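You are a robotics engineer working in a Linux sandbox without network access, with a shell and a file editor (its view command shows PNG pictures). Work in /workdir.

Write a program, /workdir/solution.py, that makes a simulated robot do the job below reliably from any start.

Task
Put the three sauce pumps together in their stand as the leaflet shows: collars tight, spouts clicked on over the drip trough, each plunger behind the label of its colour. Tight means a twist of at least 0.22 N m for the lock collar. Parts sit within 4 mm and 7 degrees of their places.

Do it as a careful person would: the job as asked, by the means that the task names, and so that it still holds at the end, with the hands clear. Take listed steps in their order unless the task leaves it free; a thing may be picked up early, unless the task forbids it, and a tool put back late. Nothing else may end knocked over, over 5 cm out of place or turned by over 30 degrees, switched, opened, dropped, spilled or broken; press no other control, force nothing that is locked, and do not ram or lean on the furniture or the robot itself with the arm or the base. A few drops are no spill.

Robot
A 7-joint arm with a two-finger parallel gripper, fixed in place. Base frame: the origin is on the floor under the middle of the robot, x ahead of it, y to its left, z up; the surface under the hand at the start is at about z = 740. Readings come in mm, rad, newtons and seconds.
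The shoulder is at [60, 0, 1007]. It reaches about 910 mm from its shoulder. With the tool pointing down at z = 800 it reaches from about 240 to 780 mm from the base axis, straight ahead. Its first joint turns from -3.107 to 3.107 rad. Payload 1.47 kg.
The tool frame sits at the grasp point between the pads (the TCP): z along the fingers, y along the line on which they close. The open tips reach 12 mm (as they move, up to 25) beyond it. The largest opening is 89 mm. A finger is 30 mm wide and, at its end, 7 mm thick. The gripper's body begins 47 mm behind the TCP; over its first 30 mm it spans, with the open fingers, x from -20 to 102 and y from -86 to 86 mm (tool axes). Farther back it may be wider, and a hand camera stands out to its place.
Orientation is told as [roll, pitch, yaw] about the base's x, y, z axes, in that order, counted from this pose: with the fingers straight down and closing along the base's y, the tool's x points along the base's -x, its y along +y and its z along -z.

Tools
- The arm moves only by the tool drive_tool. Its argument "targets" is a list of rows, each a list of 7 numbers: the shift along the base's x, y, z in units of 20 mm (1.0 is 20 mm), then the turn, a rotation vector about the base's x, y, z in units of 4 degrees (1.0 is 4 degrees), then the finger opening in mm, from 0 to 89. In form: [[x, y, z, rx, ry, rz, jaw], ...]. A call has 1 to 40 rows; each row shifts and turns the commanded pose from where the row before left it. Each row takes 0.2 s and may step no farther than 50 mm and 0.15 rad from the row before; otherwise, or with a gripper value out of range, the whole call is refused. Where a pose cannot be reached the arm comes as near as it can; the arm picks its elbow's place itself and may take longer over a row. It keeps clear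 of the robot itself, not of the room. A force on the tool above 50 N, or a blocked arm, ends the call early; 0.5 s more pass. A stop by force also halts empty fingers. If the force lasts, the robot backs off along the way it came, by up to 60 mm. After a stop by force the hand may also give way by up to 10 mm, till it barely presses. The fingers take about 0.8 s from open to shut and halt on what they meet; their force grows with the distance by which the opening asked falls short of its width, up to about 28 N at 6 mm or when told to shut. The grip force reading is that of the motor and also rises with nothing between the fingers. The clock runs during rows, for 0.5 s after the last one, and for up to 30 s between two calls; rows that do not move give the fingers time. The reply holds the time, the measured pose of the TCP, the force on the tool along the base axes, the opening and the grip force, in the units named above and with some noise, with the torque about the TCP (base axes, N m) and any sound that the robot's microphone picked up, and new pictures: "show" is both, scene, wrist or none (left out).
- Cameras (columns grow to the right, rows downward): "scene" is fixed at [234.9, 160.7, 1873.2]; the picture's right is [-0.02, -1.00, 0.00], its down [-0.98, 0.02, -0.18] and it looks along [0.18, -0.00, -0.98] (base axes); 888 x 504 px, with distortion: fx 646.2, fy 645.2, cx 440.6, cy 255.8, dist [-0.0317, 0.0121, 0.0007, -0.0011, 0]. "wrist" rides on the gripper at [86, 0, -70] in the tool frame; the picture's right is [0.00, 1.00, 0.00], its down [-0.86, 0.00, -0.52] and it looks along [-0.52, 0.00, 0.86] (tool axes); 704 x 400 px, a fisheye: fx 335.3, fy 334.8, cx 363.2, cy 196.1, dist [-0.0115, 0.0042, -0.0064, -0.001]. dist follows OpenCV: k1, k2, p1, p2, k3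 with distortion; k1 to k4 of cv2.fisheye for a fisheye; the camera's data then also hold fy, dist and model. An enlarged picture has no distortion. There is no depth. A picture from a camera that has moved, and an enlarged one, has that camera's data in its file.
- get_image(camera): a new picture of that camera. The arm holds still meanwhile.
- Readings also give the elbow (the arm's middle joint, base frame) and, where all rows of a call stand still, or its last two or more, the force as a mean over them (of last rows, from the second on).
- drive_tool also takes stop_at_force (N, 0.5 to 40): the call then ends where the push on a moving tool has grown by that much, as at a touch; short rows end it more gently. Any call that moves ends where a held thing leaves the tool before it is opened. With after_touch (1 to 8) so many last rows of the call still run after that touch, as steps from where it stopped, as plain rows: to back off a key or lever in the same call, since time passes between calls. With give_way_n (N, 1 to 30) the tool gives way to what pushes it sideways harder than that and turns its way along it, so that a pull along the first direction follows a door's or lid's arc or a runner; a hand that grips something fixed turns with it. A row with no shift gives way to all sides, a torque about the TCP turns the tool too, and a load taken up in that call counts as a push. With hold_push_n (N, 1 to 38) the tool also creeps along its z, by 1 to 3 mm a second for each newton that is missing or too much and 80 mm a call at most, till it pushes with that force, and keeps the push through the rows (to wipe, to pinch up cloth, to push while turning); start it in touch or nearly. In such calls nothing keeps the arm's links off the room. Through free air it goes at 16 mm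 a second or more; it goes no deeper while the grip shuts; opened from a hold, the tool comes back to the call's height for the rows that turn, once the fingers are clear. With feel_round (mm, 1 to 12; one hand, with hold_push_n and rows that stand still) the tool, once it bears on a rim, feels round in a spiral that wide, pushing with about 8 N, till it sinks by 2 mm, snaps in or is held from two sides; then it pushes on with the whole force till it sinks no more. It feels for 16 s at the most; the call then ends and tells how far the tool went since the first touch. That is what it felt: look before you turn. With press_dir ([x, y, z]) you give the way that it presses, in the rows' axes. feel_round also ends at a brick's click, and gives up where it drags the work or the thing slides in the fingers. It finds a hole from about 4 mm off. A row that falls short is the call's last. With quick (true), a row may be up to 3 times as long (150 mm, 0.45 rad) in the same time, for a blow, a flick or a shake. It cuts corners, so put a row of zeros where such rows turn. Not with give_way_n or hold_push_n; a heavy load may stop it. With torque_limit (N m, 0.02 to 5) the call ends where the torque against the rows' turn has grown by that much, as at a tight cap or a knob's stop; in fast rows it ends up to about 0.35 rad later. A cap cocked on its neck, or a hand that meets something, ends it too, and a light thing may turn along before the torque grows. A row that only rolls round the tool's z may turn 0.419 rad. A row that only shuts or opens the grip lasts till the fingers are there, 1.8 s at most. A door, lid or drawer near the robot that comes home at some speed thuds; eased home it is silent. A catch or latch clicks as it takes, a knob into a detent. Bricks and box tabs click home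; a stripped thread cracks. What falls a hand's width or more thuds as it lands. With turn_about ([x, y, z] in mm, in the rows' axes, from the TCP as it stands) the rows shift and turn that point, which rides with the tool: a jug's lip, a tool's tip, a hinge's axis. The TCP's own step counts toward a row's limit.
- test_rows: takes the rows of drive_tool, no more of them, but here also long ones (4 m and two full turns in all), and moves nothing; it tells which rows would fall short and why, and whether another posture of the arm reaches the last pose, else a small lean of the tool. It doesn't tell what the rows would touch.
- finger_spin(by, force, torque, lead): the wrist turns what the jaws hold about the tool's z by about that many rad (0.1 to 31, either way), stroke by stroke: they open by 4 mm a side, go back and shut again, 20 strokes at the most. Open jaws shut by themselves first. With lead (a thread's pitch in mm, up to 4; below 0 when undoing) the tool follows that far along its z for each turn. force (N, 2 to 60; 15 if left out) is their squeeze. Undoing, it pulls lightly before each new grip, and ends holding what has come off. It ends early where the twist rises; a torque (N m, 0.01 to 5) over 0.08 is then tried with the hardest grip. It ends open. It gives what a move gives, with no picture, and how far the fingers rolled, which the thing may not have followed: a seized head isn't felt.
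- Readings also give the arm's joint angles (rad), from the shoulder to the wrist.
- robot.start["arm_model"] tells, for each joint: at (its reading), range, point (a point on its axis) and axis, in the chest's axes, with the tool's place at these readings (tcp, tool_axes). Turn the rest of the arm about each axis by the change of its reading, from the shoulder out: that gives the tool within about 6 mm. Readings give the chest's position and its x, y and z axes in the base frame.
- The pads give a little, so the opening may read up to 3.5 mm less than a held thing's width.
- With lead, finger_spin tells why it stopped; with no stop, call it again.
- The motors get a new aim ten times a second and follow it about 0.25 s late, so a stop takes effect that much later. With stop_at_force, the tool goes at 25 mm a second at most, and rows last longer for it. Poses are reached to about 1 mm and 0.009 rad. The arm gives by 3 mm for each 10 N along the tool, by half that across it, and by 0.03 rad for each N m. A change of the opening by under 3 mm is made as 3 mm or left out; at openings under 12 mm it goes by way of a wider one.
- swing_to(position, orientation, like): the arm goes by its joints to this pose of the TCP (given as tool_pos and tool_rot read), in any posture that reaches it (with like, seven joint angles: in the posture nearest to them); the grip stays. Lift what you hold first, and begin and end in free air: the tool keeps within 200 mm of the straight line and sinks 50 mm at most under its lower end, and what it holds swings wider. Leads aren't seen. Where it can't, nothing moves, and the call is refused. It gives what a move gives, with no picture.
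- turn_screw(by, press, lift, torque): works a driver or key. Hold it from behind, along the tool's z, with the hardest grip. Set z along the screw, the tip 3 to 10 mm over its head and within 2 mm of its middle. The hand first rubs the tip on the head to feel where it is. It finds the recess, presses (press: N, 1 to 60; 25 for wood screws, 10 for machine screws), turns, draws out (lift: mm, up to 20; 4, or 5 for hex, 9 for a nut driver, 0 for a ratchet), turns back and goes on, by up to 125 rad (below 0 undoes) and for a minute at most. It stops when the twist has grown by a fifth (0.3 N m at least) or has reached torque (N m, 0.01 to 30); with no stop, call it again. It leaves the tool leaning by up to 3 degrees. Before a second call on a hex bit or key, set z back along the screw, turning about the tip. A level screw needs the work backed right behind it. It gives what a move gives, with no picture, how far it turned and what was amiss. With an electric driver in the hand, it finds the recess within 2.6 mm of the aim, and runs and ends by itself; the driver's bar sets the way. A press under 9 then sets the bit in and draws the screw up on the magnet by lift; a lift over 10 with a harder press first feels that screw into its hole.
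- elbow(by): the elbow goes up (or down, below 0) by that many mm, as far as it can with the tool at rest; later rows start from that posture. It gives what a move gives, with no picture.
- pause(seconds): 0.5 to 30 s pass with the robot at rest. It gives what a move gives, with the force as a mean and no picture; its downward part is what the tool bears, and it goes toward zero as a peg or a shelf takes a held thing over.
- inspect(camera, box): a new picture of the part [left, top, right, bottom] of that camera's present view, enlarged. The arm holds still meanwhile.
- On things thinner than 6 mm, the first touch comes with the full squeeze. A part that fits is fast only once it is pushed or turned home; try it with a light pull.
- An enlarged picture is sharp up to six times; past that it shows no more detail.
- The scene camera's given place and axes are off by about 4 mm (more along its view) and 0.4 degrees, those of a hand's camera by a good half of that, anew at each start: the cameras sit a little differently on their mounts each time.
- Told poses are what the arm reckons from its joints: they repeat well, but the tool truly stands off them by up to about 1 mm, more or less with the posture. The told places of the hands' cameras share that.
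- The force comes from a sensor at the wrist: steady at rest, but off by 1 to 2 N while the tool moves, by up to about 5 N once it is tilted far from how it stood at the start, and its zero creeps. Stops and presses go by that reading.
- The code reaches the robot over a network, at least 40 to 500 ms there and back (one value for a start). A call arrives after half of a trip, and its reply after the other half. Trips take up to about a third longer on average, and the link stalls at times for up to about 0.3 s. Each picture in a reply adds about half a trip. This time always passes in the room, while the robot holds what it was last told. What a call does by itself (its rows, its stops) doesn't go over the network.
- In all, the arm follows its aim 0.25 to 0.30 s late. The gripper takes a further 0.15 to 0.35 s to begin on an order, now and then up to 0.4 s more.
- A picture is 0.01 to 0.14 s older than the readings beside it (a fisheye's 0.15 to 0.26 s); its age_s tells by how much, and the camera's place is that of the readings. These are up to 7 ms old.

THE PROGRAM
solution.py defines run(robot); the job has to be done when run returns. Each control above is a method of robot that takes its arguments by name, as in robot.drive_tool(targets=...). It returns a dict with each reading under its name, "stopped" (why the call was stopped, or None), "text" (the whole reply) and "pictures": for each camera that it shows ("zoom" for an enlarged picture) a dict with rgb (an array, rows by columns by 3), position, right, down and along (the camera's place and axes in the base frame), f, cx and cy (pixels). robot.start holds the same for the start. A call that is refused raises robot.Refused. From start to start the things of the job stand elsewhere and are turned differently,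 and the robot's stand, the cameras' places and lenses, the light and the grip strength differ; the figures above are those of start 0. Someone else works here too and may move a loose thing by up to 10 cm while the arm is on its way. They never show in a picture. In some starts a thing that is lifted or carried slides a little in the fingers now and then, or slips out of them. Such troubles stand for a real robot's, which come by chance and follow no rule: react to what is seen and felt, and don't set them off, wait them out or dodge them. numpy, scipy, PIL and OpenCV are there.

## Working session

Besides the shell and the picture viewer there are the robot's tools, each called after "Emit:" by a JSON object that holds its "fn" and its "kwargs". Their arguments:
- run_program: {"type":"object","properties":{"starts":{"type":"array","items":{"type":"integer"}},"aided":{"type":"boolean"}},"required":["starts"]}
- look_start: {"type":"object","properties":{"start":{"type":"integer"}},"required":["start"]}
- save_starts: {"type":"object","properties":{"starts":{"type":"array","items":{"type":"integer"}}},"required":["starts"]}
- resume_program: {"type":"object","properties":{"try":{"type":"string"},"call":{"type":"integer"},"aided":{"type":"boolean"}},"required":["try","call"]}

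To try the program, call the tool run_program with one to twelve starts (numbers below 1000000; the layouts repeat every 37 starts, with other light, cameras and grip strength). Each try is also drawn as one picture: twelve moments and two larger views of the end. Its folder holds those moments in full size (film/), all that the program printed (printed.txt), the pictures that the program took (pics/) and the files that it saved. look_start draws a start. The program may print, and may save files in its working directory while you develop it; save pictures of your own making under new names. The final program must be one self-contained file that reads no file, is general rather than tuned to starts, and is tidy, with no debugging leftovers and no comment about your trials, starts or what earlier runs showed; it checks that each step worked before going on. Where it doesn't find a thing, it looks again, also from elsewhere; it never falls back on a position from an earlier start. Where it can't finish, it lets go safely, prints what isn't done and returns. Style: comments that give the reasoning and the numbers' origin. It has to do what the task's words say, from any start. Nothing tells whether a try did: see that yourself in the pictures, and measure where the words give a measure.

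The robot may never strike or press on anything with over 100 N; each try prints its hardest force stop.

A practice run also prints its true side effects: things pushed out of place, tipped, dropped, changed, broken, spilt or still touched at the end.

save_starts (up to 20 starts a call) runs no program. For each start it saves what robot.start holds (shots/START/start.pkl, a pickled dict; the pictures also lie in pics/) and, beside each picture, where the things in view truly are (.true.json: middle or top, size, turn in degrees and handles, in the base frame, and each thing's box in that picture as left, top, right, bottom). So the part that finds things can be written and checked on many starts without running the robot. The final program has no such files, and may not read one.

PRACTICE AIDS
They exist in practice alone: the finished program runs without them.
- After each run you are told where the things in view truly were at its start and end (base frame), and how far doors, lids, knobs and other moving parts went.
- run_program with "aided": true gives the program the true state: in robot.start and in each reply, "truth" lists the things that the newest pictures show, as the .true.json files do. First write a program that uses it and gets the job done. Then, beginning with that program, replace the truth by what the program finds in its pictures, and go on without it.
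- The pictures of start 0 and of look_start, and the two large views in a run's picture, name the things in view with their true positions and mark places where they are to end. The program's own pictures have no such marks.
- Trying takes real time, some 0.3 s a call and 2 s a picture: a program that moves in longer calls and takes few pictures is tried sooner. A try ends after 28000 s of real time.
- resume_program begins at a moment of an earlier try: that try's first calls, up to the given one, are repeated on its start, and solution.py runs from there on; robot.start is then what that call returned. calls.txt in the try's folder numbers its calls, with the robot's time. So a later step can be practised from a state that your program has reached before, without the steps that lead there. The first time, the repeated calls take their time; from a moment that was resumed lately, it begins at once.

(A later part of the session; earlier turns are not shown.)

```bash
cd /workdir; cat src/00_about.py src/10_geometry.py src/15_debug.py src/20_shapes.py
```

```text
"""Put three sauce pumps together in their stand, in the leaflet's order: drip trough, jars, lids,
barrels, lock collars, spouts, plungers.

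Seeing. The hand's camera looks over the whole bench. Each thing has a model of its edges, which is
first searched for in the pictures and then fitted to them. The stand, seen from three sides, also
gives the camera's error on its mount, and its labels give the order of the colours.

Handling. A part is looked at again just before it is gripped, with a grip that leaves the hand room
both there and at the seat. Over the seat one picture shows part and seat together, and the part is
lowered by feel. Collars are turned till they hold the twist, and spouts pushed till they click.

Checking. Each part is looked at in its seat, and the whole stand at the end. What has been moved or
has slipped is searched for anew, and laid down for a better grip if need be.
"""
import functools
import itertools

import cv2
import numpy as np
from scipy.spatial import ConvexHull
from scipy.spatial.transform import Rotation

# ---------------------------------------------------------------------------------------------
# Geometry. Lengths are in mm, and a pose is a 4 x 4 matrix in the base frame unless said so.
# ---------------------------------------------------------------------------------------------

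X, Y, Z = np.eye(3)
DOWN = np.diag([-1.0, 1.0, -1.0])       # the tool's axes when it reads [0, 0, 0]
inv, norm, rad = np.linalg.inv, np.linalg.norm, np.radians


def unit(v):
    return v / np.maximum(norm(v, axis=-1, keepdims=True), 1e-9)


def turn(axis, degrees=None):
    """Rotation matrix of a rotation vector, or of an axis and an angle in degrees."""
    vector = np.asarray(axis, float) * (1.0 if degrees is None else rad(degrees))
    return cv2.Rodrigues(vector)[0]


def rotvec(R):
    return Rotation.from_matrix(R).as_rotvec()


def swing(a, b):
    """The smallest rotation that takes direction a to direction b."""
    c = np.cross(a, b)
    return turn(unit(c) * np.arctan2(norm(c), np.dot(a, b)))


def angle(a, b):
    return np.degrees(np.arctan2(norm(np.cross(a, b)), np.dot(a, b)))


def pose(p=(0, 0, 0), R=np.eye(3)):
    T = np.eye(4)
    T[:3, :3], T[:3, 3] = R, p
    return T


def nudge(v):
    """Pose of a small shift v[:3] and turn v[3:]."""
    return pose(v[:3], turn(v[3:]))


def shifted(T, d):
    return pose(T[:3, 3] + d, T[:3, :3])


def apply(T, points):
    return np.asarray(points, float) @ T[:3, :3].T + T[:3, 3]


def heading(v):
    return np.degrees(np.arctan2(v[1], v[0]))


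def wrap(degrees):
    return (degrees + 180.0) % 360.0 - 180.0


class Solid:
    """A box, or a cylinder about its own z, for clearances and for what hides what."""

    def __init__(self, T, half, is_round=False):
        self.T, self.half, self.is_round = T, np.asarray(half, float), is_round

    def at(self, T):
        return Solid(T @ self.T, self.half, self.is_round)

    @property
    def top(self):
        return self.T[2, 3] + np.abs(self.T[2, :3]) @ self.half

    def local(self, points):
        return (points - self.T[:3, 3]) @ self.T[:3, :3]

    def distance(self, points):
        """From the surface to each point; below 0 inside."""
        x, y, z = np.moveaxis(np.abs(self.local(points)), -1, 0)
        if self.is_round:
            beyond = np.hypot(x, y) - self.half[0], z - self.half[2]
        else:
            beyond = x - self.half[0], y - self.half[1], z - self.half[2]
        return (np.sqrt(sum(np.maximum(d, 0) ** 2 for d in beyond))
                + np.minimum(functools.reduce(np.maximum, beyond), 0))

    def skin(self, step=12.0):
        """Points on the surface, about that far apart."""
        ticks = [np.linspace(-h, h, 2 + int(2 * h / step)) for h in self.half]
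        if self.is_round:
            points = [(self.half[0] * np.cos(a), self.half[0] * np.sin(a), z)
                      for a in rad(np.arange(0, 360, 30)) for z in ticks[2]]
        else:
            points = np.array(list(itertools.product(*ticks)))
            points = points[(np.abs(points) > self.half - 1e-6).any(1)]
        return apply(self.T, points)

    def hides(self, points, eye, grow):
        """Which of the points lie behind this solid, grown by that much, as seen from the eye."""
        o = self.local(eye)
        d = self.local(points) - o
        d[np.abs(d) < 1e-9] = 1e-9
        half = np.maximum(self.half + grow, 0.05)
        a, b = (-half - o) / d, (half - o) / d
        first = functools.reduce(np.maximum, np.minimum(a, b).T)
        last = functools.reduce(np.minimum, np.maximum(a, b).T)
        if self.is_round:
            dd, od = (d[:, :2] ** 2).sum(1), d[:, :2] @ o[:2]
            square = od ** 2 - dd * (o[:2] @ o[:2] - half[0] ** 2)
            root = np.sqrt(np.maximum(square, 0))
            first = np.maximum(first, (-od - root) / dd)
            last = np.minimum(last, (-od + root) / dd)
        return (first < last) & (first < 1) & (last > 0)


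def box(x, y, z):
    """Solid between the given (low, high) bounds."""
    low, high = np.array([x, y, z], float).T
    return Solid(pose((low + high) / 2), np.abs(high - low) / 2)


def cylinder(a, b, radius):
    a, b = np.asarray(a, float), np.asarray(b, float)
    return Solid(pose((a + b) / 2, swing(Z, unit(b - a))), (radius, radius, norm(b - a) / 2), True)


def hidden(solids, points, eye, grow):
    return functools.reduce(np.logical_or, (s.hides(points, eye, grow) for s in solids),
                            np.zeros(len(points), bool))


def distance(solids, points):
    return functools.reduce(np.minimum, (s.distance(points) for s in solids),
                            np.full(points.shape[:-1], 1e4))

import pickle, time #DBG
LOG = {"on": True, "looks": [], "t": 0.0, "n": 0, "skip": set(), "loose": False, "drop": 0.0, "armed": None, "only": None} #DBG
def log(*items): #DBG
    if LOG["on"]: print("[%.0f p%d]" % (LOG["t"], LOG["n"]), *[np.round(x, 1).tolist() if isinstance(x, np.ndarray) else round(float(x), 2) if isinstance(x, (float, np.floating)) else x for x in items], file=open("log.txt", "a") if LOG["on"] is True else None, flush=True) #DBG
def keep_look(self): #DBG
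    LOG["n"] += 1 #DBG
    LOG["looks"].append(dict(tool=self.arm.T, jaw=self.arm.width, fix=self.fix, white=self.world.white, table=self.world.table, truth=LOG.get("truth"), things=[(t.shape.name, t.T, t.colour, t.seat is not None, t is self.world.held) for t in self.world.things])) #DBG
    pickle.dump(LOG["looks"], open("looks.pkl", "wb")) #DBG
class Dropper: #DBG
    def __init__(self, robot): #DBG
        self.robot = robot #DBG
    def __getattr__(self, name): #DBG
        return getattr(self.robot, name) #DBG
    def inspect(self, **k): #DBG
        reply = self.robot.inspect(**k); LOG["truth"] = reply.get("truth"); return reply #DBG
    def drive_tool(self, targets, **k): #DBG
        n = LOG["armed"] #DBG
        if n is None or k: return self.robot.drive_tool(targets=targets, **k) #DBG
        if n >= len(targets): #DBG
            LOG["armed"] -= len(targets); return self.robot.drive_tool(targets=targets, **k) #DBG
        LOG["armed"] = None; jaw = targets[0][6] #DBG
        tail = (targets[n:n + 3] + [[0.0] * 7] * 3)[:3] #DBG
        self.robot.drive_tool(targets=targets[:n] + [r[:6] + [min(89.0, jaw + 30)] for r in tail][:40 - n]) #DBG
        self.robot.drive_tool(targets=[[0.0] * 6 + [min(89.0, jaw + 30)]] * 2) #DBG
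        reply = dict(self.robot.drive_tool(targets=[[0.0] * 6 + [jaw]] * 3)); reply["stopped"] = "DROPPED: left the tool" #DBG
        return reply #DBG
def dev_robot(robot): #DBG
    if "truth" not in robot.start: return robot #DBG
    LOG.update(DEV); LOG["rng"] = np.random.default_rng(int(abs(robot.start["pictures"]["scene"]["position"][0]) * 1000) + DEV["seed"]); LOG["dropped"] = {} #DBG
    return Dropper(robot) #DBG
def arm_drop(job, thing): #DBG
    LOG["armed"] = None #DBG
    if LOG["drop"] and job.errand.seat.final: #DBG
        key = thing.shape.name, len([t for t in job.world.of(thing.shape) if t.seat]) #DBG
        if key not in LOG["dropped"] and (LOG["only"] is None or thing.shape.name in LOG["only"]): #DBG
            LOG["dropped"][key] = True #DBG
            if LOG["rng"].random() < LOG["drop"]: LOG["armed"] = int(LOG["rng"].integers(0, 20)); log("will drop at row", LOG["armed"]) #DBG
def dev_work(job): #DBG
    while LOG["drop"]: #DBG
        try: return job.work() #DBG
        except Stuck as reason: #DBG
            if "time is up" in str(reason): return #DBG
            log("STUCK, skipping", reason); job.withdraw(); job.setbacks = 0; job.suspects = []; LOG["armed"] = None #DBG
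            seats = job.open_seats() #DBG
            if not seats: return #DBG
            LOG["skip"].add(seats[0].shape.name); COUNTS[seats[0].shape] = len(job.world.of(seats[0].shape)) #DBG
DEV = {"drop": 0.4, "loose": True, "seed": 2, "tilt": True} #DBG

# ---------------------------------------------------------------------------------------------
# The parts, measured on enlarged pictures. Each has its origin in the middle of its foot, z up
# and x toward the back of the stand, as it will sit there.
# ---------------------------------------------------------------------------------------------

def line(a, b, sign=0, step=2.5):
    """Edge points: place, direction, and sign (1: brighter on the left, seen from above)."""
    a, b = np.asarray(a, float), np.asarray(b, float)
    n = max(1, round(norm(b - a) / step))
    places = a + (np.arange(n)[:, None] + 0.5) / n * (b - a)
    return np.column_stack([places, np.tile([*unit(b - a), sign], (n, 1))])


def ring(radius, z, x=0.0, y=0.0, sign=0, step=2.0, arc=(0, 360)):
    n = max(2, round(rad(arc[1] - arc[0]) * radius / step))
    a = rad(arc[0] + (np.arange(n) + 0.5) / n * (arc[1] - arc[0]))
    c, s, one = np.cos(a), np.sin(a), np.ones(n)
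    return np.column_stack([x + radius * c, y + radius * s, z * one, -s, c, 0 * one, sign * one])


def outline(length, width, z, corner=0.0, x=0.0, y=0.0, sign=0, step=2.5):
    """A level rectangle with rounded corners; sign 1 means that it is brighter inside."""
    edges = []
    for k, (a, b) in enumerate([(length / 2, width / 2), (width / 2, length / 2)] * 2):
        side = line((a, corner - b, z), (a, b - corner, z), sign, step)
        if corner:
            side = np.vstack([side, ring(corner, z, a - corner, b - corner, sign, step, (0, 90))])
        T = pose((x, y, 0), turn(Z, 90 * k))
        places, directions = apply(T, side[:, :3]), side[:, 3:6] @ T[:3, :3].T
        edges.append(np.column_stack([places, directions, side[:, 6]]))
    return np.vstack(edges)


def slim_outline(length, width, z, sign):
    """The outline of something long in y, with more points on its ends: only they place it in y."""
    sides, ends = (outline(length, width, z, 5, sign=sign, step=step) for step in (4.0, 1.3))
    return np.vstack([sides[np.abs(sides[:, 3]) < 0.1], ends[np.abs(ends[:, 3]) > 0.1]])


def uprights(length, width, z, x=0.0, step=2.0):
    return np.vstack([line((x + i * length / 2, j * width / 2, z[0]),
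                           (x + i * length / 2, j * width / 2, z[1]), step=step)
                      for i in (-1, 1) for j in (-1, 1)])


def rod(a, b, radius, far_radius=None):
    """Points along a round piece: place, direction, radius, and how the radius grows."""
    points = line(a, b, step=2.0 if far_radius is None else 0.8)[:, :6]
    slope = 0.0 if far_radius is None else (far_radius - radius) / norm(np.subtract(b, a))
    radii = radius + slope * norm(points[:, :3] - a, axis=1)
    return np.column_stack([points, radii, slope + 0 * radii])


def rounded_rim(radius, z, rounding):
    """A ring of short rods, whose outline is that of a rounded rim from any side."""
    places = [turn(Z, a) @ (radius - rounding, 0, z) for a in range(0, 361, 15)]
    return [(a, b, rounding) for a, b in zip(places, places[1:])]


def bend(x, z, start):
    """The spout's tube on a quarter turn of 12 mm radius about (x, z), as three short rods."""
    angles = rad(start + np.arange(0, 91, 30))
    places = [(x + 12 * np.cos(a), 0, z + 12 * np.sin(a)) for a in angles]
    return [(a, b, 5) for a, b in zip(places, places[1:])]


def spots(x, y, z):
    return np.array(list(itertools.product(*map(np.atleast_1d, (x, y, z)))), float)


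class Shape:
    """What a thing looks like and what room it takes.

    edges: its fixed edges. fine: those that show only from near. skyline: those that show only
    against the background. rods: round pieces, whose outline depends on the viewpoint; if `boxy`,
    they are just its rounded corners. tone, paint: its colour, and points that show it. par: the
    share of its edges that a good picture shows. period: the turn about its z after which it looks
    the same (0 if round). fallen: the other ways in which it can come to rest.
    """

    def __init__(self, name, solids, edges, tone, paint, par, fine=(), skyline=(), rods=(),
                 boxy=False, period=360, fallen=()):
        self.name, self.solids, self.par, self.boxy = name, solids, par, boxy
        self.edges, self.fine, self.skyline = (np.vstack([np.zeros((0, 7)), *e])
                                               for e in (edges, fine, skyline))
        self.tone, self.paint, self.period = tone, paint, period
        self.rods = np.vstack([np.zeros((0, 8)), *(rod(*r) for r in rods)])
        self.skin = np.vstack([s.skin() for s in solids])
        self.middle = (self.skin.min(0) + self.skin.max(0)) / 2
        self.radius = norm(self.skin - self.middle, axis=1).max()
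        self.likes = np.array([pose(R=turn(Z, a)) for a in range(0, 360, period or 15)])
        self.rests = [self.laid(R) for R in [np.eye(3), *fallen]]

    def laid(self, R):
        """The pose so turned that has the middle over the origin and the lowest point at z = 0."""
        return pose((*(-R @ self.middle)[:2], -(self.skin @ R[2]).min()), R)

    def leanings(self):
        """All other ways up, about 22 degrees apart, for a part that leans on something."""
        ups = [rest[2, :3] for rest in self.rests]
        for tilt in np.arange(22.5, 180, 22.5):
            for way in np.linspace(0, 360, 4 * round(4 * np.sin(rad(tilt))), endpoint=False):
                up = turn(Z, way) @ turn(Y, tilt) @ Z
                if (self.likes[:, :3, :3] @ up @ np.transpose(ups)).max() < np.cos(rad(12)):
                    ups.append(up)
        return [self.laid(swing(up, Z)) for up in ups[len(self.rests):]]

    def at(self, T):
        return [s.at(T) for s in self.solids]

    def edges_from(self, eye, near=False):
        axis, along, radius, slope = np.split(self.rods, [3, 6, 7], axis=1)
        ahead = ((eye - axis) * along).sum(1, keepdims=True)
        out = eye - axis - ahead * along
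        cos = np.clip((radius + slope * ahead) / (norm(out, axis=1, keepdims=True) + 1e-9), -1, 1)
        toward, aside = unit(out) * cos, np.cross(along, unit(out)) * np.sqrt(1 - cos ** 2)
        outlines = []
        for side in (toward - aside, toward + aside):
            real = (side * axis > 0)[:, :2].all(1) if self.boxy else np.abs(cos[:, 0]) < 0.9
            outlines.append(np.column_stack([axis + radius * side, unit(along + slope * side),
                                             0 * radius])[real])
        beyond = np.cross(self.skyline[:, 3:6], eye - self.skyline[:, :3])[:, 2] > 0
        fine = [self.fine] if near else []
        edges = np.vstack([self.edges, *fine, self.skyline[beyond], *outlines])
        return edges[:, :3], edges[:, 3:6], edges[:, 6]


TABLE, MAT = 740.0, 8.0                 # the table's height and the thickness of its two mats
PITCH = 90.0                            # between the stand's three bays
BAYS = (PITCH, 0.0, -PITCH)
LABELS = [spots([-39.6, -31.4], y + np.linspace(-33, 33, 6), 38) for y in BAYS]
STAND = Shape(
    "stand",
    [box((-113, 113), (-140, 140), (0, 9))]
    + [box(x, (-134.5, 134.5), (0, 38)) for x in ((-41.5, -29.7), (99.7, 111.5))]
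    + [box((-41.5, 111.5), (k * a, k * b), (0, 38))
       for a, b in ((32.2, 57.8), (122.2, 134.5)) for k in (-1, 1)],
    [outline(11, 76, 38, x=-35.5, y=y) for y in BAYS]
    + [outline(153, 269, 38, x=35)] + [outline(129.4, 64.4, 38, x=35, y=y) for y in BAYS],
    "coloured", np.vstack(LABELS), 0.65)
SLAT = 8.08                             # between the slats of the trough's grate
TROUGH = Shape(
    "drip trough",
    [box((-20, 20), (-125, 125), (0, 20))],
    [slim_outline(40, 250, 0, -1)]
    + [line((-12, y + 2.1 * k, 20), (12, y + 2.1 * k, 20), -k, step=12)
       for y in SLAT * (np.arange(30) - 14.5) for k in (-1, 1)],
    "dark", spots([-13, 13], [-120, -112, -60, 0, 60, 112, 120], 15), 0.84, period=180,
    skyline=[slim_outline(40, 250, 19.7, -1)],
    fine=[slim_outline(39.4, 249.4, 20, 1)],
    fallen=[turn(Y, 90), turn(Y, 180)])
JAR = Shape(
    "jar",
    [box((-60, 60), (y - 1.25, y + 1.25), (0, 110)) for y in (-26.75, 26.75)]
    + [box((x - 1.25, x + 1.25), (-28, 28), (0, 110)) for x in (-58.75, 58.75)]
    + [box((-60, 60), (-28, 28), (0, 3))],
    [outline(120, 56, 110, 7, sign=1), outline(115, 51, 110, 4.5, sign=-1), outline(120, 56, 0, 7)],
    "pale", spots([-48, -16, 16, 48], [-18, 18], [15, 100]), 0.75, period=180, boxy=True,
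    rods=[((x, y, 4), (x, y, 106), 7) for x in (-53, 53) for y in (-21, 21)],
    fallen=[turn(X, 90), turn(Y, 90), turn(X, 180)])
NECK, PORT = 18.0, -40.0                # where they are along the lid
LID = Shape(
    "lid",
    [box((-62, 62), (-30, 30), (8, 16)), box((-57, 57), (-25, 25), (0, 8)),
     cylinder((NECK, 0, 16), (NECK, 0, 27), 16), box((PORT - 5, PORT + 5), (-5, 5), (16, 25))],
    [ring(15.7, 27, NECK, sign=1), ring(13.4, 27, NECK, sign=-1), outline(124, 60, 8.7, 8, sign=-1),
     outline(10, 10, 16, x=PORT, sign=-1, step=1.5), ring(13, 0, NECK)],
    "dark", spots([-55, -25, 0, 25, 55], [-24, 24], 12), 0.78,
    skyline=[outline(124, 60, 15.3, 8, sign=-1)],
    fine=[outline(122.6, 58.6, 16, 7.3, sign=1), outline(10, 10, 24, x=PORT, step=1.5),
          uprights(10, 10, (16.5, 23.5), PORT, 1.5)],
    fallen=[turn(Y, 182)])
BARREL = Shape(
    "barrel",
    [cylinder((0, 0, 22), (0, 0, 129), 12), cylinder((0, 0, 113), (0, 0, 116), 16),
     cylinder((0, 0, 17), (0, 0, 22), 8), cylinder((0, 0, 0), (0, 0, 17), 4.3)],
    [ring(12, 129, step=1.5), ring(7.2, 129, sign=-1, step=1.2), ring(16, 116),
     ring(16, 113, step=3), ring(4.3, 0, step=0.8)],
    "pale", np.vstack([ring(10, 127, step=7)[:, :3], ring(8, 100, step=12)[:, :3]]), 0.83, period=0,
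    rods=[((0, 0, 24), (0, 0, 112), 12), ((0, 0, 117), (0, 0, 128), 12),
          ((0, 0, 1), (0, 0, 11), 4.3), ((0, 0, 13), (0, 0, 21.5), 5, 11.3)],
    fallen=[turn(Y, 87.5)])
COLLAR = Shape(
    "collar",
    [cylinder((0, 0, 0), (0, 0, 16), 22.8)],
    [ring(22.3, 16), ring(13.2, 16, step=1.0), ring(22.3, 0)],
    "pale", ring(18, 15, step=8)[:, :3], 0.88, period=0, rods=[((0, 0, 1), (0, 0, 15), 22.5)],
    fallen=[turn(Y, 90), turn(Y, 180)])
SPOUT = Shape(
    "spout",
    [box((-10, 10), (-10, 10), (0, 28)), cylinder((0, 0, 28), (0, 0, 52), 5),
     cylinder((-2, 0, 54), (-72, 0, 54), 5), cylinder((-74, 0, 38), (-74, 0, 52), 5)],
    [outline(20, 20, 28, step=1.3), outline(20, 20, 0), uprights(20, 20, (1, 27))],
    "pale", np.vstack([spots([-7, 7], [-7, 7], [8, 25]), spots([-15, -30, -45, -60], 0, 54)]), 0.85,
    rods=[((0, 0, 30), (0, 0, 42), 5), *bend(-12, 42, 0), ((-12, 0, 54), (-62, 0, 54), 5),
          *bend(-62, 42, 90), ((-74, 0, 38), (-74, 0, 42), 5)],
    fallen=[turn(Y, -29), turn(X, 93), turn(X, -93)])
PLUNGER = Shape(
    "plunger",
    [cylinder((0, 0, 79), (0, 0, 92.5), 17), cylinder((0, 0, 50), (0, 0, 79), 9.2),
     cylinder((0, 0, 0), (0, 0, 50), 6.5)],
    [ring(9, 50, step=1.3), ring(5, 0, step=0.8)],      # the steel rod mirrors too much to show
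    "coloured", np.vstack([ring(12, 86, step=8), ring(5, 86, step=8)])[:, :3], 0.72, period=0,
    rods=[((0, 0, 80), (0, 0, 90), 16.8), *rounded_rim(16.9, 80.5, 1.5),
          *rounded_rim(16.9, 90.3, 2.2)],
    fallen=[turn(Y, 82)])

# Things that are only in the way: two mats, one of them with holders, the leaflet and a basket.
ROWS = (101, 39, -23)
HOLDERS = [(x, y, r, top) for x, r, top in ((122, 15.5, 59), (68, 10.5, 43)) for y in ROWS]
PEGS = [(14, y, 5, 17) for y in ROWS]
TRAY = Shape(
    "tray",
    [box((-150, 150), (-129, 129), (0, MAT))]
    + [cylinder((x, y, MAT), (x, y, top), r) for x, y, r, top in HOLDERS + PEGS],
    [outline(299, 258, MAT, sign=-1)] + [ring(r, top, x, y) for x, y, r, top in HOLDERS],
    "teal", spots(np.linspace(-140, 140, 5), [-66, 8, 70, 122], MAT), 0.6)
PLAIN_MAT = Shape(
    "mat",
    [box((-149, 149), (-130, 130), (0, MAT))],
    [outline(298, 260, MAT, sign=-1)],
    "teal", spots(np.linspace(-140, 140, 7), np.linspace(-122, 122, 7), MAT), 0.5, period=180)
LEAN = turn(Y, 30)
LEAFLET = Shape(
    "leaflet",
    [box((0, 4), (-210, 210), (0, 310)).at(pose(R=LEAN)), box((0, 185), (-210, 210), (0, 4)),
     box((90, 170), (-170, 170), (0, 160))],
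    [line(LEAN @ (0, -201, z), LEAN @ (0, 201, z), step=5) for z in (16, 102.5, 189.5)]
    + [line(LEAN @ (0, y, z - 2), LEAN @ (0, y, z + 2), step=1)
       for y in (-201, -100.5, 0, 100.5, 201) for z in (40, 75, 125, 165)
       if z > 100 or y % 201 == 0],
    "pale", spots(0, np.linspace(-190, 190, 7), [12, 100]) @ LEAN.T, 0.75)
BASKET = Shape(
    "basket",
    [box((-145, 145), (-110, 110), (0, 88))],
    [outline(288, 218, 88, 20, sign=1, step=4), outline(280, 210, 88, 16, sign=-1, step=4)],
    "pale", outline(284, 214, 88, 18, step=50)[:, :3], 0.75, period=180)


# ---------------------------------------------------------------------------------------------
# The hand, in the tool frame.
# ---------------------------------------------------------------------------------------------

OPEN = 89.0
CAMERA = pose((86, 0, -70), np.array([[0, -0.856, -0.517], [1, 0, 0], [0, -0.517, 0.856]]))


def tip(jaw):
    """How far the finger tips reach beyond the TCP. They swing on links of 55 mm, which gives
    the stated 12 mm when open and 25 mm at the most."""
    return np.sqrt(55.0 ** 2 - (jaw / 2 - 9.0) ** 2) - 30.0


def hand_solids(jaw):
    """What the hand hides from its own camera."""
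    end, solids = tip(jaw), [box((-22, 22), (-52, 52), (-150, -45))]
    for side in (-1, 1):
        pad = side * jaw / 2
        solids += [box((-15, 15), (pad, pad + 7 * side), (end - 40, end)),
                   box((-10, 10), (pad, pad + 14 * side), (end - 40, end - 14)),
                   box((-16, 16), (pad - 8 * side, pad + 34 * side), (end - 80, end - 40))]
    return solids


def hand_balls(jaw):
    """The hand and wrist as balls (x, y, z, radius); the first FINGER_BALLS are the fingers."""
    end, half = tip(jaw), jaw / 2
    fingers = [(x, half + 3.5, end - z, 3.5) for x in (-11.5, -4, 4, 11.5)
               for z in (3.5, 11, 19, 27, 35)]
    fingers += [(x, half + 9.8, end - z, 4) for x in (-2.5, 2.5) for z in (13, 24, 35)]    # a rib
    links = [(x, half + y, end - z, 8) for x in (-8, 8)
             for y, z in ((10, 47), (18, 57), (26, 67), (33, 80), (0, 56))]
    body = [(0, y, -67, 20) for y in (-33, -16, 0, 16, 33)]
    body += [(0, y, z, r) for y in (-22, 22) for z, r in ((-90, 30), (-115, 36))]
    body += [(0, 0, z, 48) for z in (-150, -185, -220, -255)]
    body += [(86, 0, -70, 23), (68, 0, -92, 10), (54, 0, -106, 10)]
    both = np.array([1, -1, 1, 1])
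    return np.vstack([fingers, fingers * both, links, links * both, body])


FINGER_BALLS = 52
```

```bash
cd /workdir; cat src/30_vision.py src/35_search.py
```

```text
# ---------------------------------------------------------------------------------------------
# Vision: pictures, and the fitting of a shape's edges to them.
# ---------------------------------------------------------------------------------------------

class View:
    """One picture of the hand camera. `fix` corrects the camera's told place on its mount."""

    def __init__(self, picture, fix, tool=None, jaw=None):
        axes = np.column_stack([picture[k] for k in ("right", "down", "along")])
        self.told = pose(picture["position"], Rotation.from_matrix(axes).as_matrix())
        self.camera = self.told @ fix
        self.tool, self.jaw = tool, jaw
        self.focal = np.array([picture["f"], picture.get("fy", picture["f"])])
        self.centre = np.array([picture["cx"], picture["cy"]]) - 0.5    # to pixel centres
        self.fisheye = np.array(picture["dist"]) if picture.get("model") == "fisheye" else None
        self.rgb = cv2.GaussianBlur(np.asarray(picture["rgb"], np.float32), (0, 0), 0.8)
        self.hand = [] if tool is None else [s.at(tool) for s in hand_solids(jaw)]

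    @property
    def eye(self):
        return self.camera[:3, 3]

    def project(self, points, camera=None):
        camera = self.camera if camera is None else camera
        p = (points - camera[:3, 3]) @ camera[:3, :3]
        if self.fisheye is None:
            return p[..., :2] / np.maximum(p[..., 2:], 1.0) * self.focal + self.centre
        r = norm(p[..., :2], axis=-1, keepdims=True) + 1e-9
        t = np.minimum(np.arctan2(r, p[..., 2:]), 1.3)
        t = t * (1 + sum(k * t ** (2 * i + 2) for i, k in enumerate(self.fisheye)))
        return p[..., :2] / r * t * self.focal + self.centre

    def within(self, pixels, border=4):
        height, width = self.rgb.shape[:2]
        return ((pixels > border) & (pixels < [width - 1 - border, height - 1 - border])).all(-1)

    def shows(self, points, own=(), others=()):
        """Which points are in the picture and not hidden. A part's own solids are shrunk so that
        they spare its edges; the others are grown, as their outlines would pass for its edges."""
        seen = self.within(self.project(points))
        for solids, grow in ((own, -0.7), (self.hand, 1.0), (others, 0.7)):
            seen &= ~hidden(solids, points, self.eye, grow)
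        return seen

    def sees(self, shape, T, others):
        """Whether enough is in sight to judge by: over a quarter of the edges that the shape turns
        to the camera, or 120 edge points of a large one."""
        points = apply(T, shape.edges_from(apply(inv(T), self.eye))[0])
        facing = ~hidden(shape.at(T), points, self.eye, -0.7)
        return self.shows(points[facing], (), others).sum() > min(0.27 * facing.sum(), 120)

    def sample(self, image, pixels):
        flat = pixels.astype(np.float32).reshape(-1, pixels.shape[-2], 2)
        values = cv2.remap(image, flat[..., 0], flat[..., 1], cv2.INTER_LINEAR,
                           borderMode=cv2.BORDER_REPLICATE)
        return values.reshape(pixels.shape[:-1] + image.shape[2:])


class Traces:
    """The edges that a picture has across each visible edge point of a shape, within `reach`."""

    def __init__(self, view, camera, shape, T, reach, others):
        self.view = view
        eye = apply(inv(T), view.eye)
        points, along, signs = shape.edges_from(eye, view.focal[0] / norm(eye - shape.middle) > 1.6)
        world = apply(T, points)
        seen = view.shows(world, shape.at(T), others)
        self.pixels = view.project(world, camera)
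        step = view.project(apply(T, points + along), camera) - self.pixels
        self.scale = view.focal[0] / norm(world - view.eye, axis=1)       # pixels in a mm
        seen &= norm(step, axis=1) > 0.25 * self.scale                    # not seen end-on
        self.points, self.pixels, self.scale = points[seen], self.pixels[seen], self.scale[seen]
        self.count = len(self.points)
        if not self.count:
            return
        step, signs = step[seen], signs[seen] * (eye[2] > self.points[:, 2])
        self.normal = unit(step) @ [[0, -1], [1, 0]]
        n = int(np.ceil(reach * np.median(self.scale) / 0.7)) + 3
        across = np.arange(-n, n + 1) * 0.7
        lines = self.pixels[:, None] + across[:, None] * self.normal[:, None]
        profile = np.mean([view.sample(view.rgb, lines + k * step[:, None])
                           for k in (-0.9, -0.3, 0.3, 0.9)], axis=0)
        slope = (profile[:, 2:] - profile[:, :-2]) / 1.4
        size = norm(slope, axis=-1)
        before, here, after = size[:, :-2], size[:, 1:-1], size[:, 2:]
        peak = (here > before) & (here >= after)
        peak &= signs[:, None] * slope[:, 1:-1].sum(-1) >= 0
        bend = np.minimum(before - 2 * here + after, -1e-9)
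        offsets = across[2:-2] + 0.7 * np.clip(0.5 * (before - after) / bend, -0.5, 0.5)
        # As a share of the brightness an edge is as strong on the black lid as on the white jar.
        # Grain gives slopes of about 0.005 a pixel and a plain edge 0.05 or more.
        contrast = here / (profile[:, 2:-2].mean(-1) + 25.0)
        strength = peak * contrast ** 2 / (contrast ** 2 + 0.025 ** 2)
        best = np.argsort(-strength, axis=1)[:, :8]
        self.offsets = np.take_along_axis(offsets, best, 1) / self.scale[:, None]
        self.strength = np.take_along_axis(strength, best, 1)

    def shift(self, T, camera):
        """How far (mm) each point would move across its edge."""
        moved = self.view.project(apply(T, self.points), camera) - self.pixels
        return (moved * self.normal).sum(1) / self.scale

    def support(self, spread):
        return self.nearest(np.zeros(self.count), spread)[1]

    def coincide(self, other):
        """For each point and each of the other's, whether they lie on one edge of the picture."""
        apart = (other.pixels - self.pixels[:, None]) / self.scale[:, None, None]
        return ((np.abs((apart * self.normal[:, None]).sum(-1)) < 1.5) & (norm(apart, axis=-1) < 4)
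                & (np.abs(self.normal @ other.normal.T) > 0.9))

    def nearest(self, shift, spread):
        """For each point so moved: how far off its likeliest edge lies, and how far to trust it."""
        gaps = self.offsets - shift[:, None]
        spread = np.maximum(spread, 0.8 / self.scale)[:, None]
        trust = self.strength * np.exp(-0.5 * (gaps / spread) ** 2)
        best = np.arange(self.count), trust.argmax(1)
        return gaps[best], trust[best]


def fit(shape, T, views, slack, reach=3.0, others=(), frame=None, sway=0.0, mount=None):
    """Move pose T till the shape's edges lie on those of the pictures. Gives the pose, and for
    each visible edge point how well the pictures bear it out, from 0 to 1.

    slack: how far T may be off (3 shifts in mm, 3 turns in degrees) along the axes of `frame`,
    by default the base's axes at the shape's middle. sway: how far (degrees) each picture may be
    off on its own, as the arm's errors differ with its posture. mount: the slack of the camera on
    its mount; the views' cameras are then corrected too.
    """
    frame = pose(apply(T, shape.middle)) if frame is None else frame
    local = inv(frame) @ T
    slack = np.vstack([slack, np.zeros(6) if mount is None else mount]
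                      + [(0, 0, 0, sway, sway, 0)] * len(views)) * [1, 1, 1, *rad([1] * 3)]
    free = slack > 0
    steps = np.eye(slack.size)[free.ravel()].reshape(-1, *slack.shape)
    prior, v = np.diag(slack[free] ** -2.0), np.zeros(slack.shape)

    def placed(v):
        return frame @ nudge(v[0]) @ local

    def camera(v, k):
        return views[k].camera @ nudge(v[1] + v[2 + k])

    for spreads in ([reach, reach * 0.7, reach * 0.5], [min(reach * 0.4, 1.2), 0.8, 0.6],
                    [0.5, 0.4, 0.3]):
        traces = []
        for k, view in enumerate(views):
            t = Traces(view, camera(v, k), shape, placed(v), 2.2 * spreads[0], others)
            if t.count:
                traces.append((t, np.column_stack([
                    t.shift(placed(v + d * 1e-4), camera(v + d * 1e-4, k)) / 1e-4
                    if d[[0, 1, 2 + k]].any() else np.zeros(t.count) for d in steps])))
        if sum(t.count for t, _ in traces) < 12:
            return T, np.zeros(1)
        change = np.zeros(len(steps))
        for spread in np.repeat(spreads, 3):
            H, g = prior, -prior @ (v[free] + change)
            for t, J in traces:
                gaps, trust = t.nearest(J @ change, spread)
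                # Neighbouring points err alike, so a picture counts as 40 measurements of 0.3 mm.
                w = trust * 40.0 / max(t.count, 60) / max(0.3, spread, 0.6 / t.scale.mean()) ** 2
                H, g = H + (J.T * w) @ J, g + (J.T * w) @ gaps
            change += np.linalg.solve(H, g)
        v[free] += change
    if mount is not None:
        for view in views:
            view.camera = view.camera @ nudge(v[1])
    return placed(v), np.concatenate([t.nearest(J @ change, 0.6)[1] for t, J in traces])


# ---------------------------------------------------------------------------------------------
# Finding things: their colours, and a search for their outlines in a picture from above.
# ---------------------------------------------------------------------------------------------

def table_white(views):
    """The table's colour, which tells the light's brightness and cast: it is most of what is
    bright and nearly grey."""
    rgb = np.concatenate([view.rgb[::8, ::8].reshape(-1, 3) for view in views])
    rgb = rgb[(np.ptp(rgb, axis=1) < 0.3 * rgb.max(1)) & (rgb.max(1) < 253)]
    return np.median(rgb[rgb[:, 1] >= 0.75 * np.percentile(rgb[:, 1], 90)], axis=0)


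def has_tone(rgb, tone):
    """For colours relative to the table's. The mats have half as much red as green, and even the
    brown knob has 1.5 times as much red as blue; the lids are a third as bright as the table."""
    r, g, b = np.moveaxis(rgb + 0.04, -1, 0)
    teal, coloured = g > 1.3 * r, r > 1.3 * b
    grey = ~teal & ~coloured
    return {"teal": teal, "coloured": coloured & (r > 0.2),
            "dark": grey & (g < 0.6), "pale": grey & (g > 0.3)}[tone]


COLOURS = {"red": 0.03, "brown": 0.32, "yellow": 0.8}      # their hues, in rising order


def hue(rgb):
    """Where green lies between blue and red, in the most coloured third of the samples. Highlights
    and white print add the same to all three, which leaves this as it is."""
    r, g, b = np.median(rgb[np.argsort(rgb[:, 2] - rgb[:, 0])[:1 + len(rgb) // 3]], axis=0)
    return (g - b) / max(r - b, 0.01)


def total(maps):
    """Sum of maps that go up to 10: 25 of them fit in a byte, which adds up fastest."""
    return sum(functools.reduce(np.add, maps[k:k + 25]).astype(np.float32)
               for k in range(0, len(maps), 25))


class Chart:
    """A picture laid flat on the table, about a point, as maps of edges by direction and of tones.
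    What is higher up looks the same there, only enlarged about the point under the camera."""

    BINS, UNSEEN = 24, 5

    def __init__(self, view, white, centre, radius):
        self.view, self.eye = view, view.eye
        self.cell = max(0.8, (self.eye[2] - TABLE) / view.focal[0])
        ticks = np.arange(-radius, radius, self.cell)
        self.corner, self.size = np.asarray(centre[:2]) - radius, 2 * radius
        grid = np.dstack(np.broadcast_arrays(centre[0] + ticks, centre[1] + ticks[:, None], TABLE))
        pixels = view.project(grid)
        self.coarse = grid[2::5, 2::5].copy()
        rgb = view.sample(view.rgb, pixels)
        self.rgb, log = rgb / white.astype(np.float32), np.log(rgb + 25.0)
        dx, dy = (cv2.Sobel(log, -1, *order, scale=1 / 8) for order in ((1, 0), (0, 1)))
        xx, yy, xy = (dx * dx).sum(2), (dy * dy).sum(2), (dx * dy).sum(2)
        across = 0.5 * np.arctan2(2 * xy, xx - yy)
        across += np.pi * (np.cos(across) * dx.sum(2) + np.sin(across) * dy.sum(2) < 0)
        self.across, self.strength = across, (xx + yy) / (xx + yy + 0.02 ** 2)
        self.seen, self.maps = None, {}

    def covers(self, point):
        return np.abs(point[:2] - self.corner - self.size / 2).max() < self.size / 2

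    def map(self, key):
        """How well each place suits a tone, or an edge (direction, signed or not), from 0 to 10."""
        if key not in self.maps:
            if isinstance(key, str):
                image = has_tone(self.rgb, key)
            else:
                cos = np.cos(self.across - np.float32(key[0] * 2 * np.pi / self.BINS))
                cos = np.maximum(cos, 0) if key[1] else cos
                image = self.strength * np.square(np.square(cos)) ** 2
            self.maps[key] = np.where(self.seen, 10.4 * image, self.UNSEEN).astype(np.uint8)
        return self.maps[key]

    def layer(self, key, z, cell, border):
        """That map for things at height z, on a grid of this cell with a border round it."""
        image = self.map(key)
        gain = (self.eye[2] - TABLE) / (self.eye[2] - z)
        if not isinstance(key, str):
            width = 1 + 2 * round(0.6 * cell / self.cell)
            image = cv2.dilate(image, np.ones((width, width), np.uint8))
        start = self.eye[:2] + (self.corner - border * cell - self.eye[:2]) * gain - self.corner
        M = np.column_stack([np.eye(2) * cell * gain, start]) / self.cell
        size = int(self.size / cell) + 2 * border
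        return cv2.warpAffine(image, M, (size, size), borderValue=self.UNSEEN,
                              flags=cv2.INTER_LINEAR | cv2.WARP_INVERSE_MAP)

    def search(self, shape, poses, known, most):
        """The likeliest places and turns of the shape in each of these poses, with scores. What the
        known solids cover is blanked, so that their edges are not found a second time."""
        seen = self.view.shows(self.coarse.reshape(-1, 3), others=known).astype(np.uint8)
        self.seen = cv2.resize(seen.reshape(self.coarse.shape[:2]), self.across.shape) > 0
        found = [lead for T in poses for lead in self.slide(shape, T, most)]
        self.maps.clear()
        return found

    def slide(self, shape, T, most):
        """Try the shape in pose T at every place and turn."""
        above = np.array([0.0, 0.0, 1e5])
        points, along, signs = shape.edges_from(apply(inv(T), above))
        points, along, signs = apply(T, points), along @ T[:3, :3].T, signs * (T[2, 2] > 0.9)
        # An upright edge has no direction of its own when seen from above.
        keep = (np.abs(along[:, 2]) < 0.9) & ~hidden(shape.at(T), points, above, -0.7)
        across = np.arctan2(along[:, 1], along[:, 0]) + np.where(signs < 0, -1, 1) * np.pi / 2
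        # Take up to 80 points, and more of rare directions: short ends tell as much as long sides.
        kind = np.round(across * 8 / np.pi).astype(int) % 8
        share = np.cumsum(keep / np.sqrt(np.bincount(kind, keep)[kind] + 1))
        keep = np.unique(np.searchsorted(share, np.linspace(0.005, 0.995, 80) * share[-1]))
        across = across[keep]
        points = np.vstack([points[keep], apply(T, shape.paint)])
        reach = norm(points[:, :2], axis=1).max()
        cell = np.clip(reach / 35, 1.5, 2.5)
        border, size = int(reach / cell) + 2, int(self.size / cell)
        period = shape.period if abs(T[2, 2]) > 0.999 else 360
        yaws = np.arange(0, max(period, 1), np.degrees(1.6 * cell / reach))
        layers, best, best_yaw = {}, *np.zeros((2, size, size), np.float32)
        heights = (np.round(points[:, 2] / 4) * 4).tolist()
        for yaw in yaws:
            cells = np.round(points @ turn(Z, yaw).T[:, :2] / cell).astype(int) + border
            bins = np.round((across + rad(yaw)) * self.BINS / 2 / np.pi).astype(int)
            keys = [(k % self.BINS, True) if sign else (k % (self.BINS // 2), False)
                    for k, sign in zip(bins.tolist(), signs[keep])]
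            keys += [shape.tone] * len(shape.paint)
            pieces = []
            for key, (i, j), z in zip(keys, cells.tolist(), heights):
                if (key, z) not in layers:
                    layers[key, z] = self.layer(key, z, cell, border)
                pieces.append(layers[key, z][j:j + size, i:i + size])
            score = total(pieces[:len(keep)]) * total(pieces[len(keep):])
            best_yaw[score > best] = yaw
            np.maximum(best, score, out=best)
        best /= 100 * len(keep) * len(shape.paint)
        found = []
        while len(found) < most and best.max() > 0.31:
            j, i = np.unravel_index(best.argmax(), best.shape)
            place = (*(self.corner + cell * np.array([i, j])), 0)
            found.append((best[j, i], pose(place, turn(Z, best_yaw[j, i])) @ T))
            cv2.circle(best, (int(i), int(j)), int(max(15, reach / 4) / cell), 0, -1)
        return found
```

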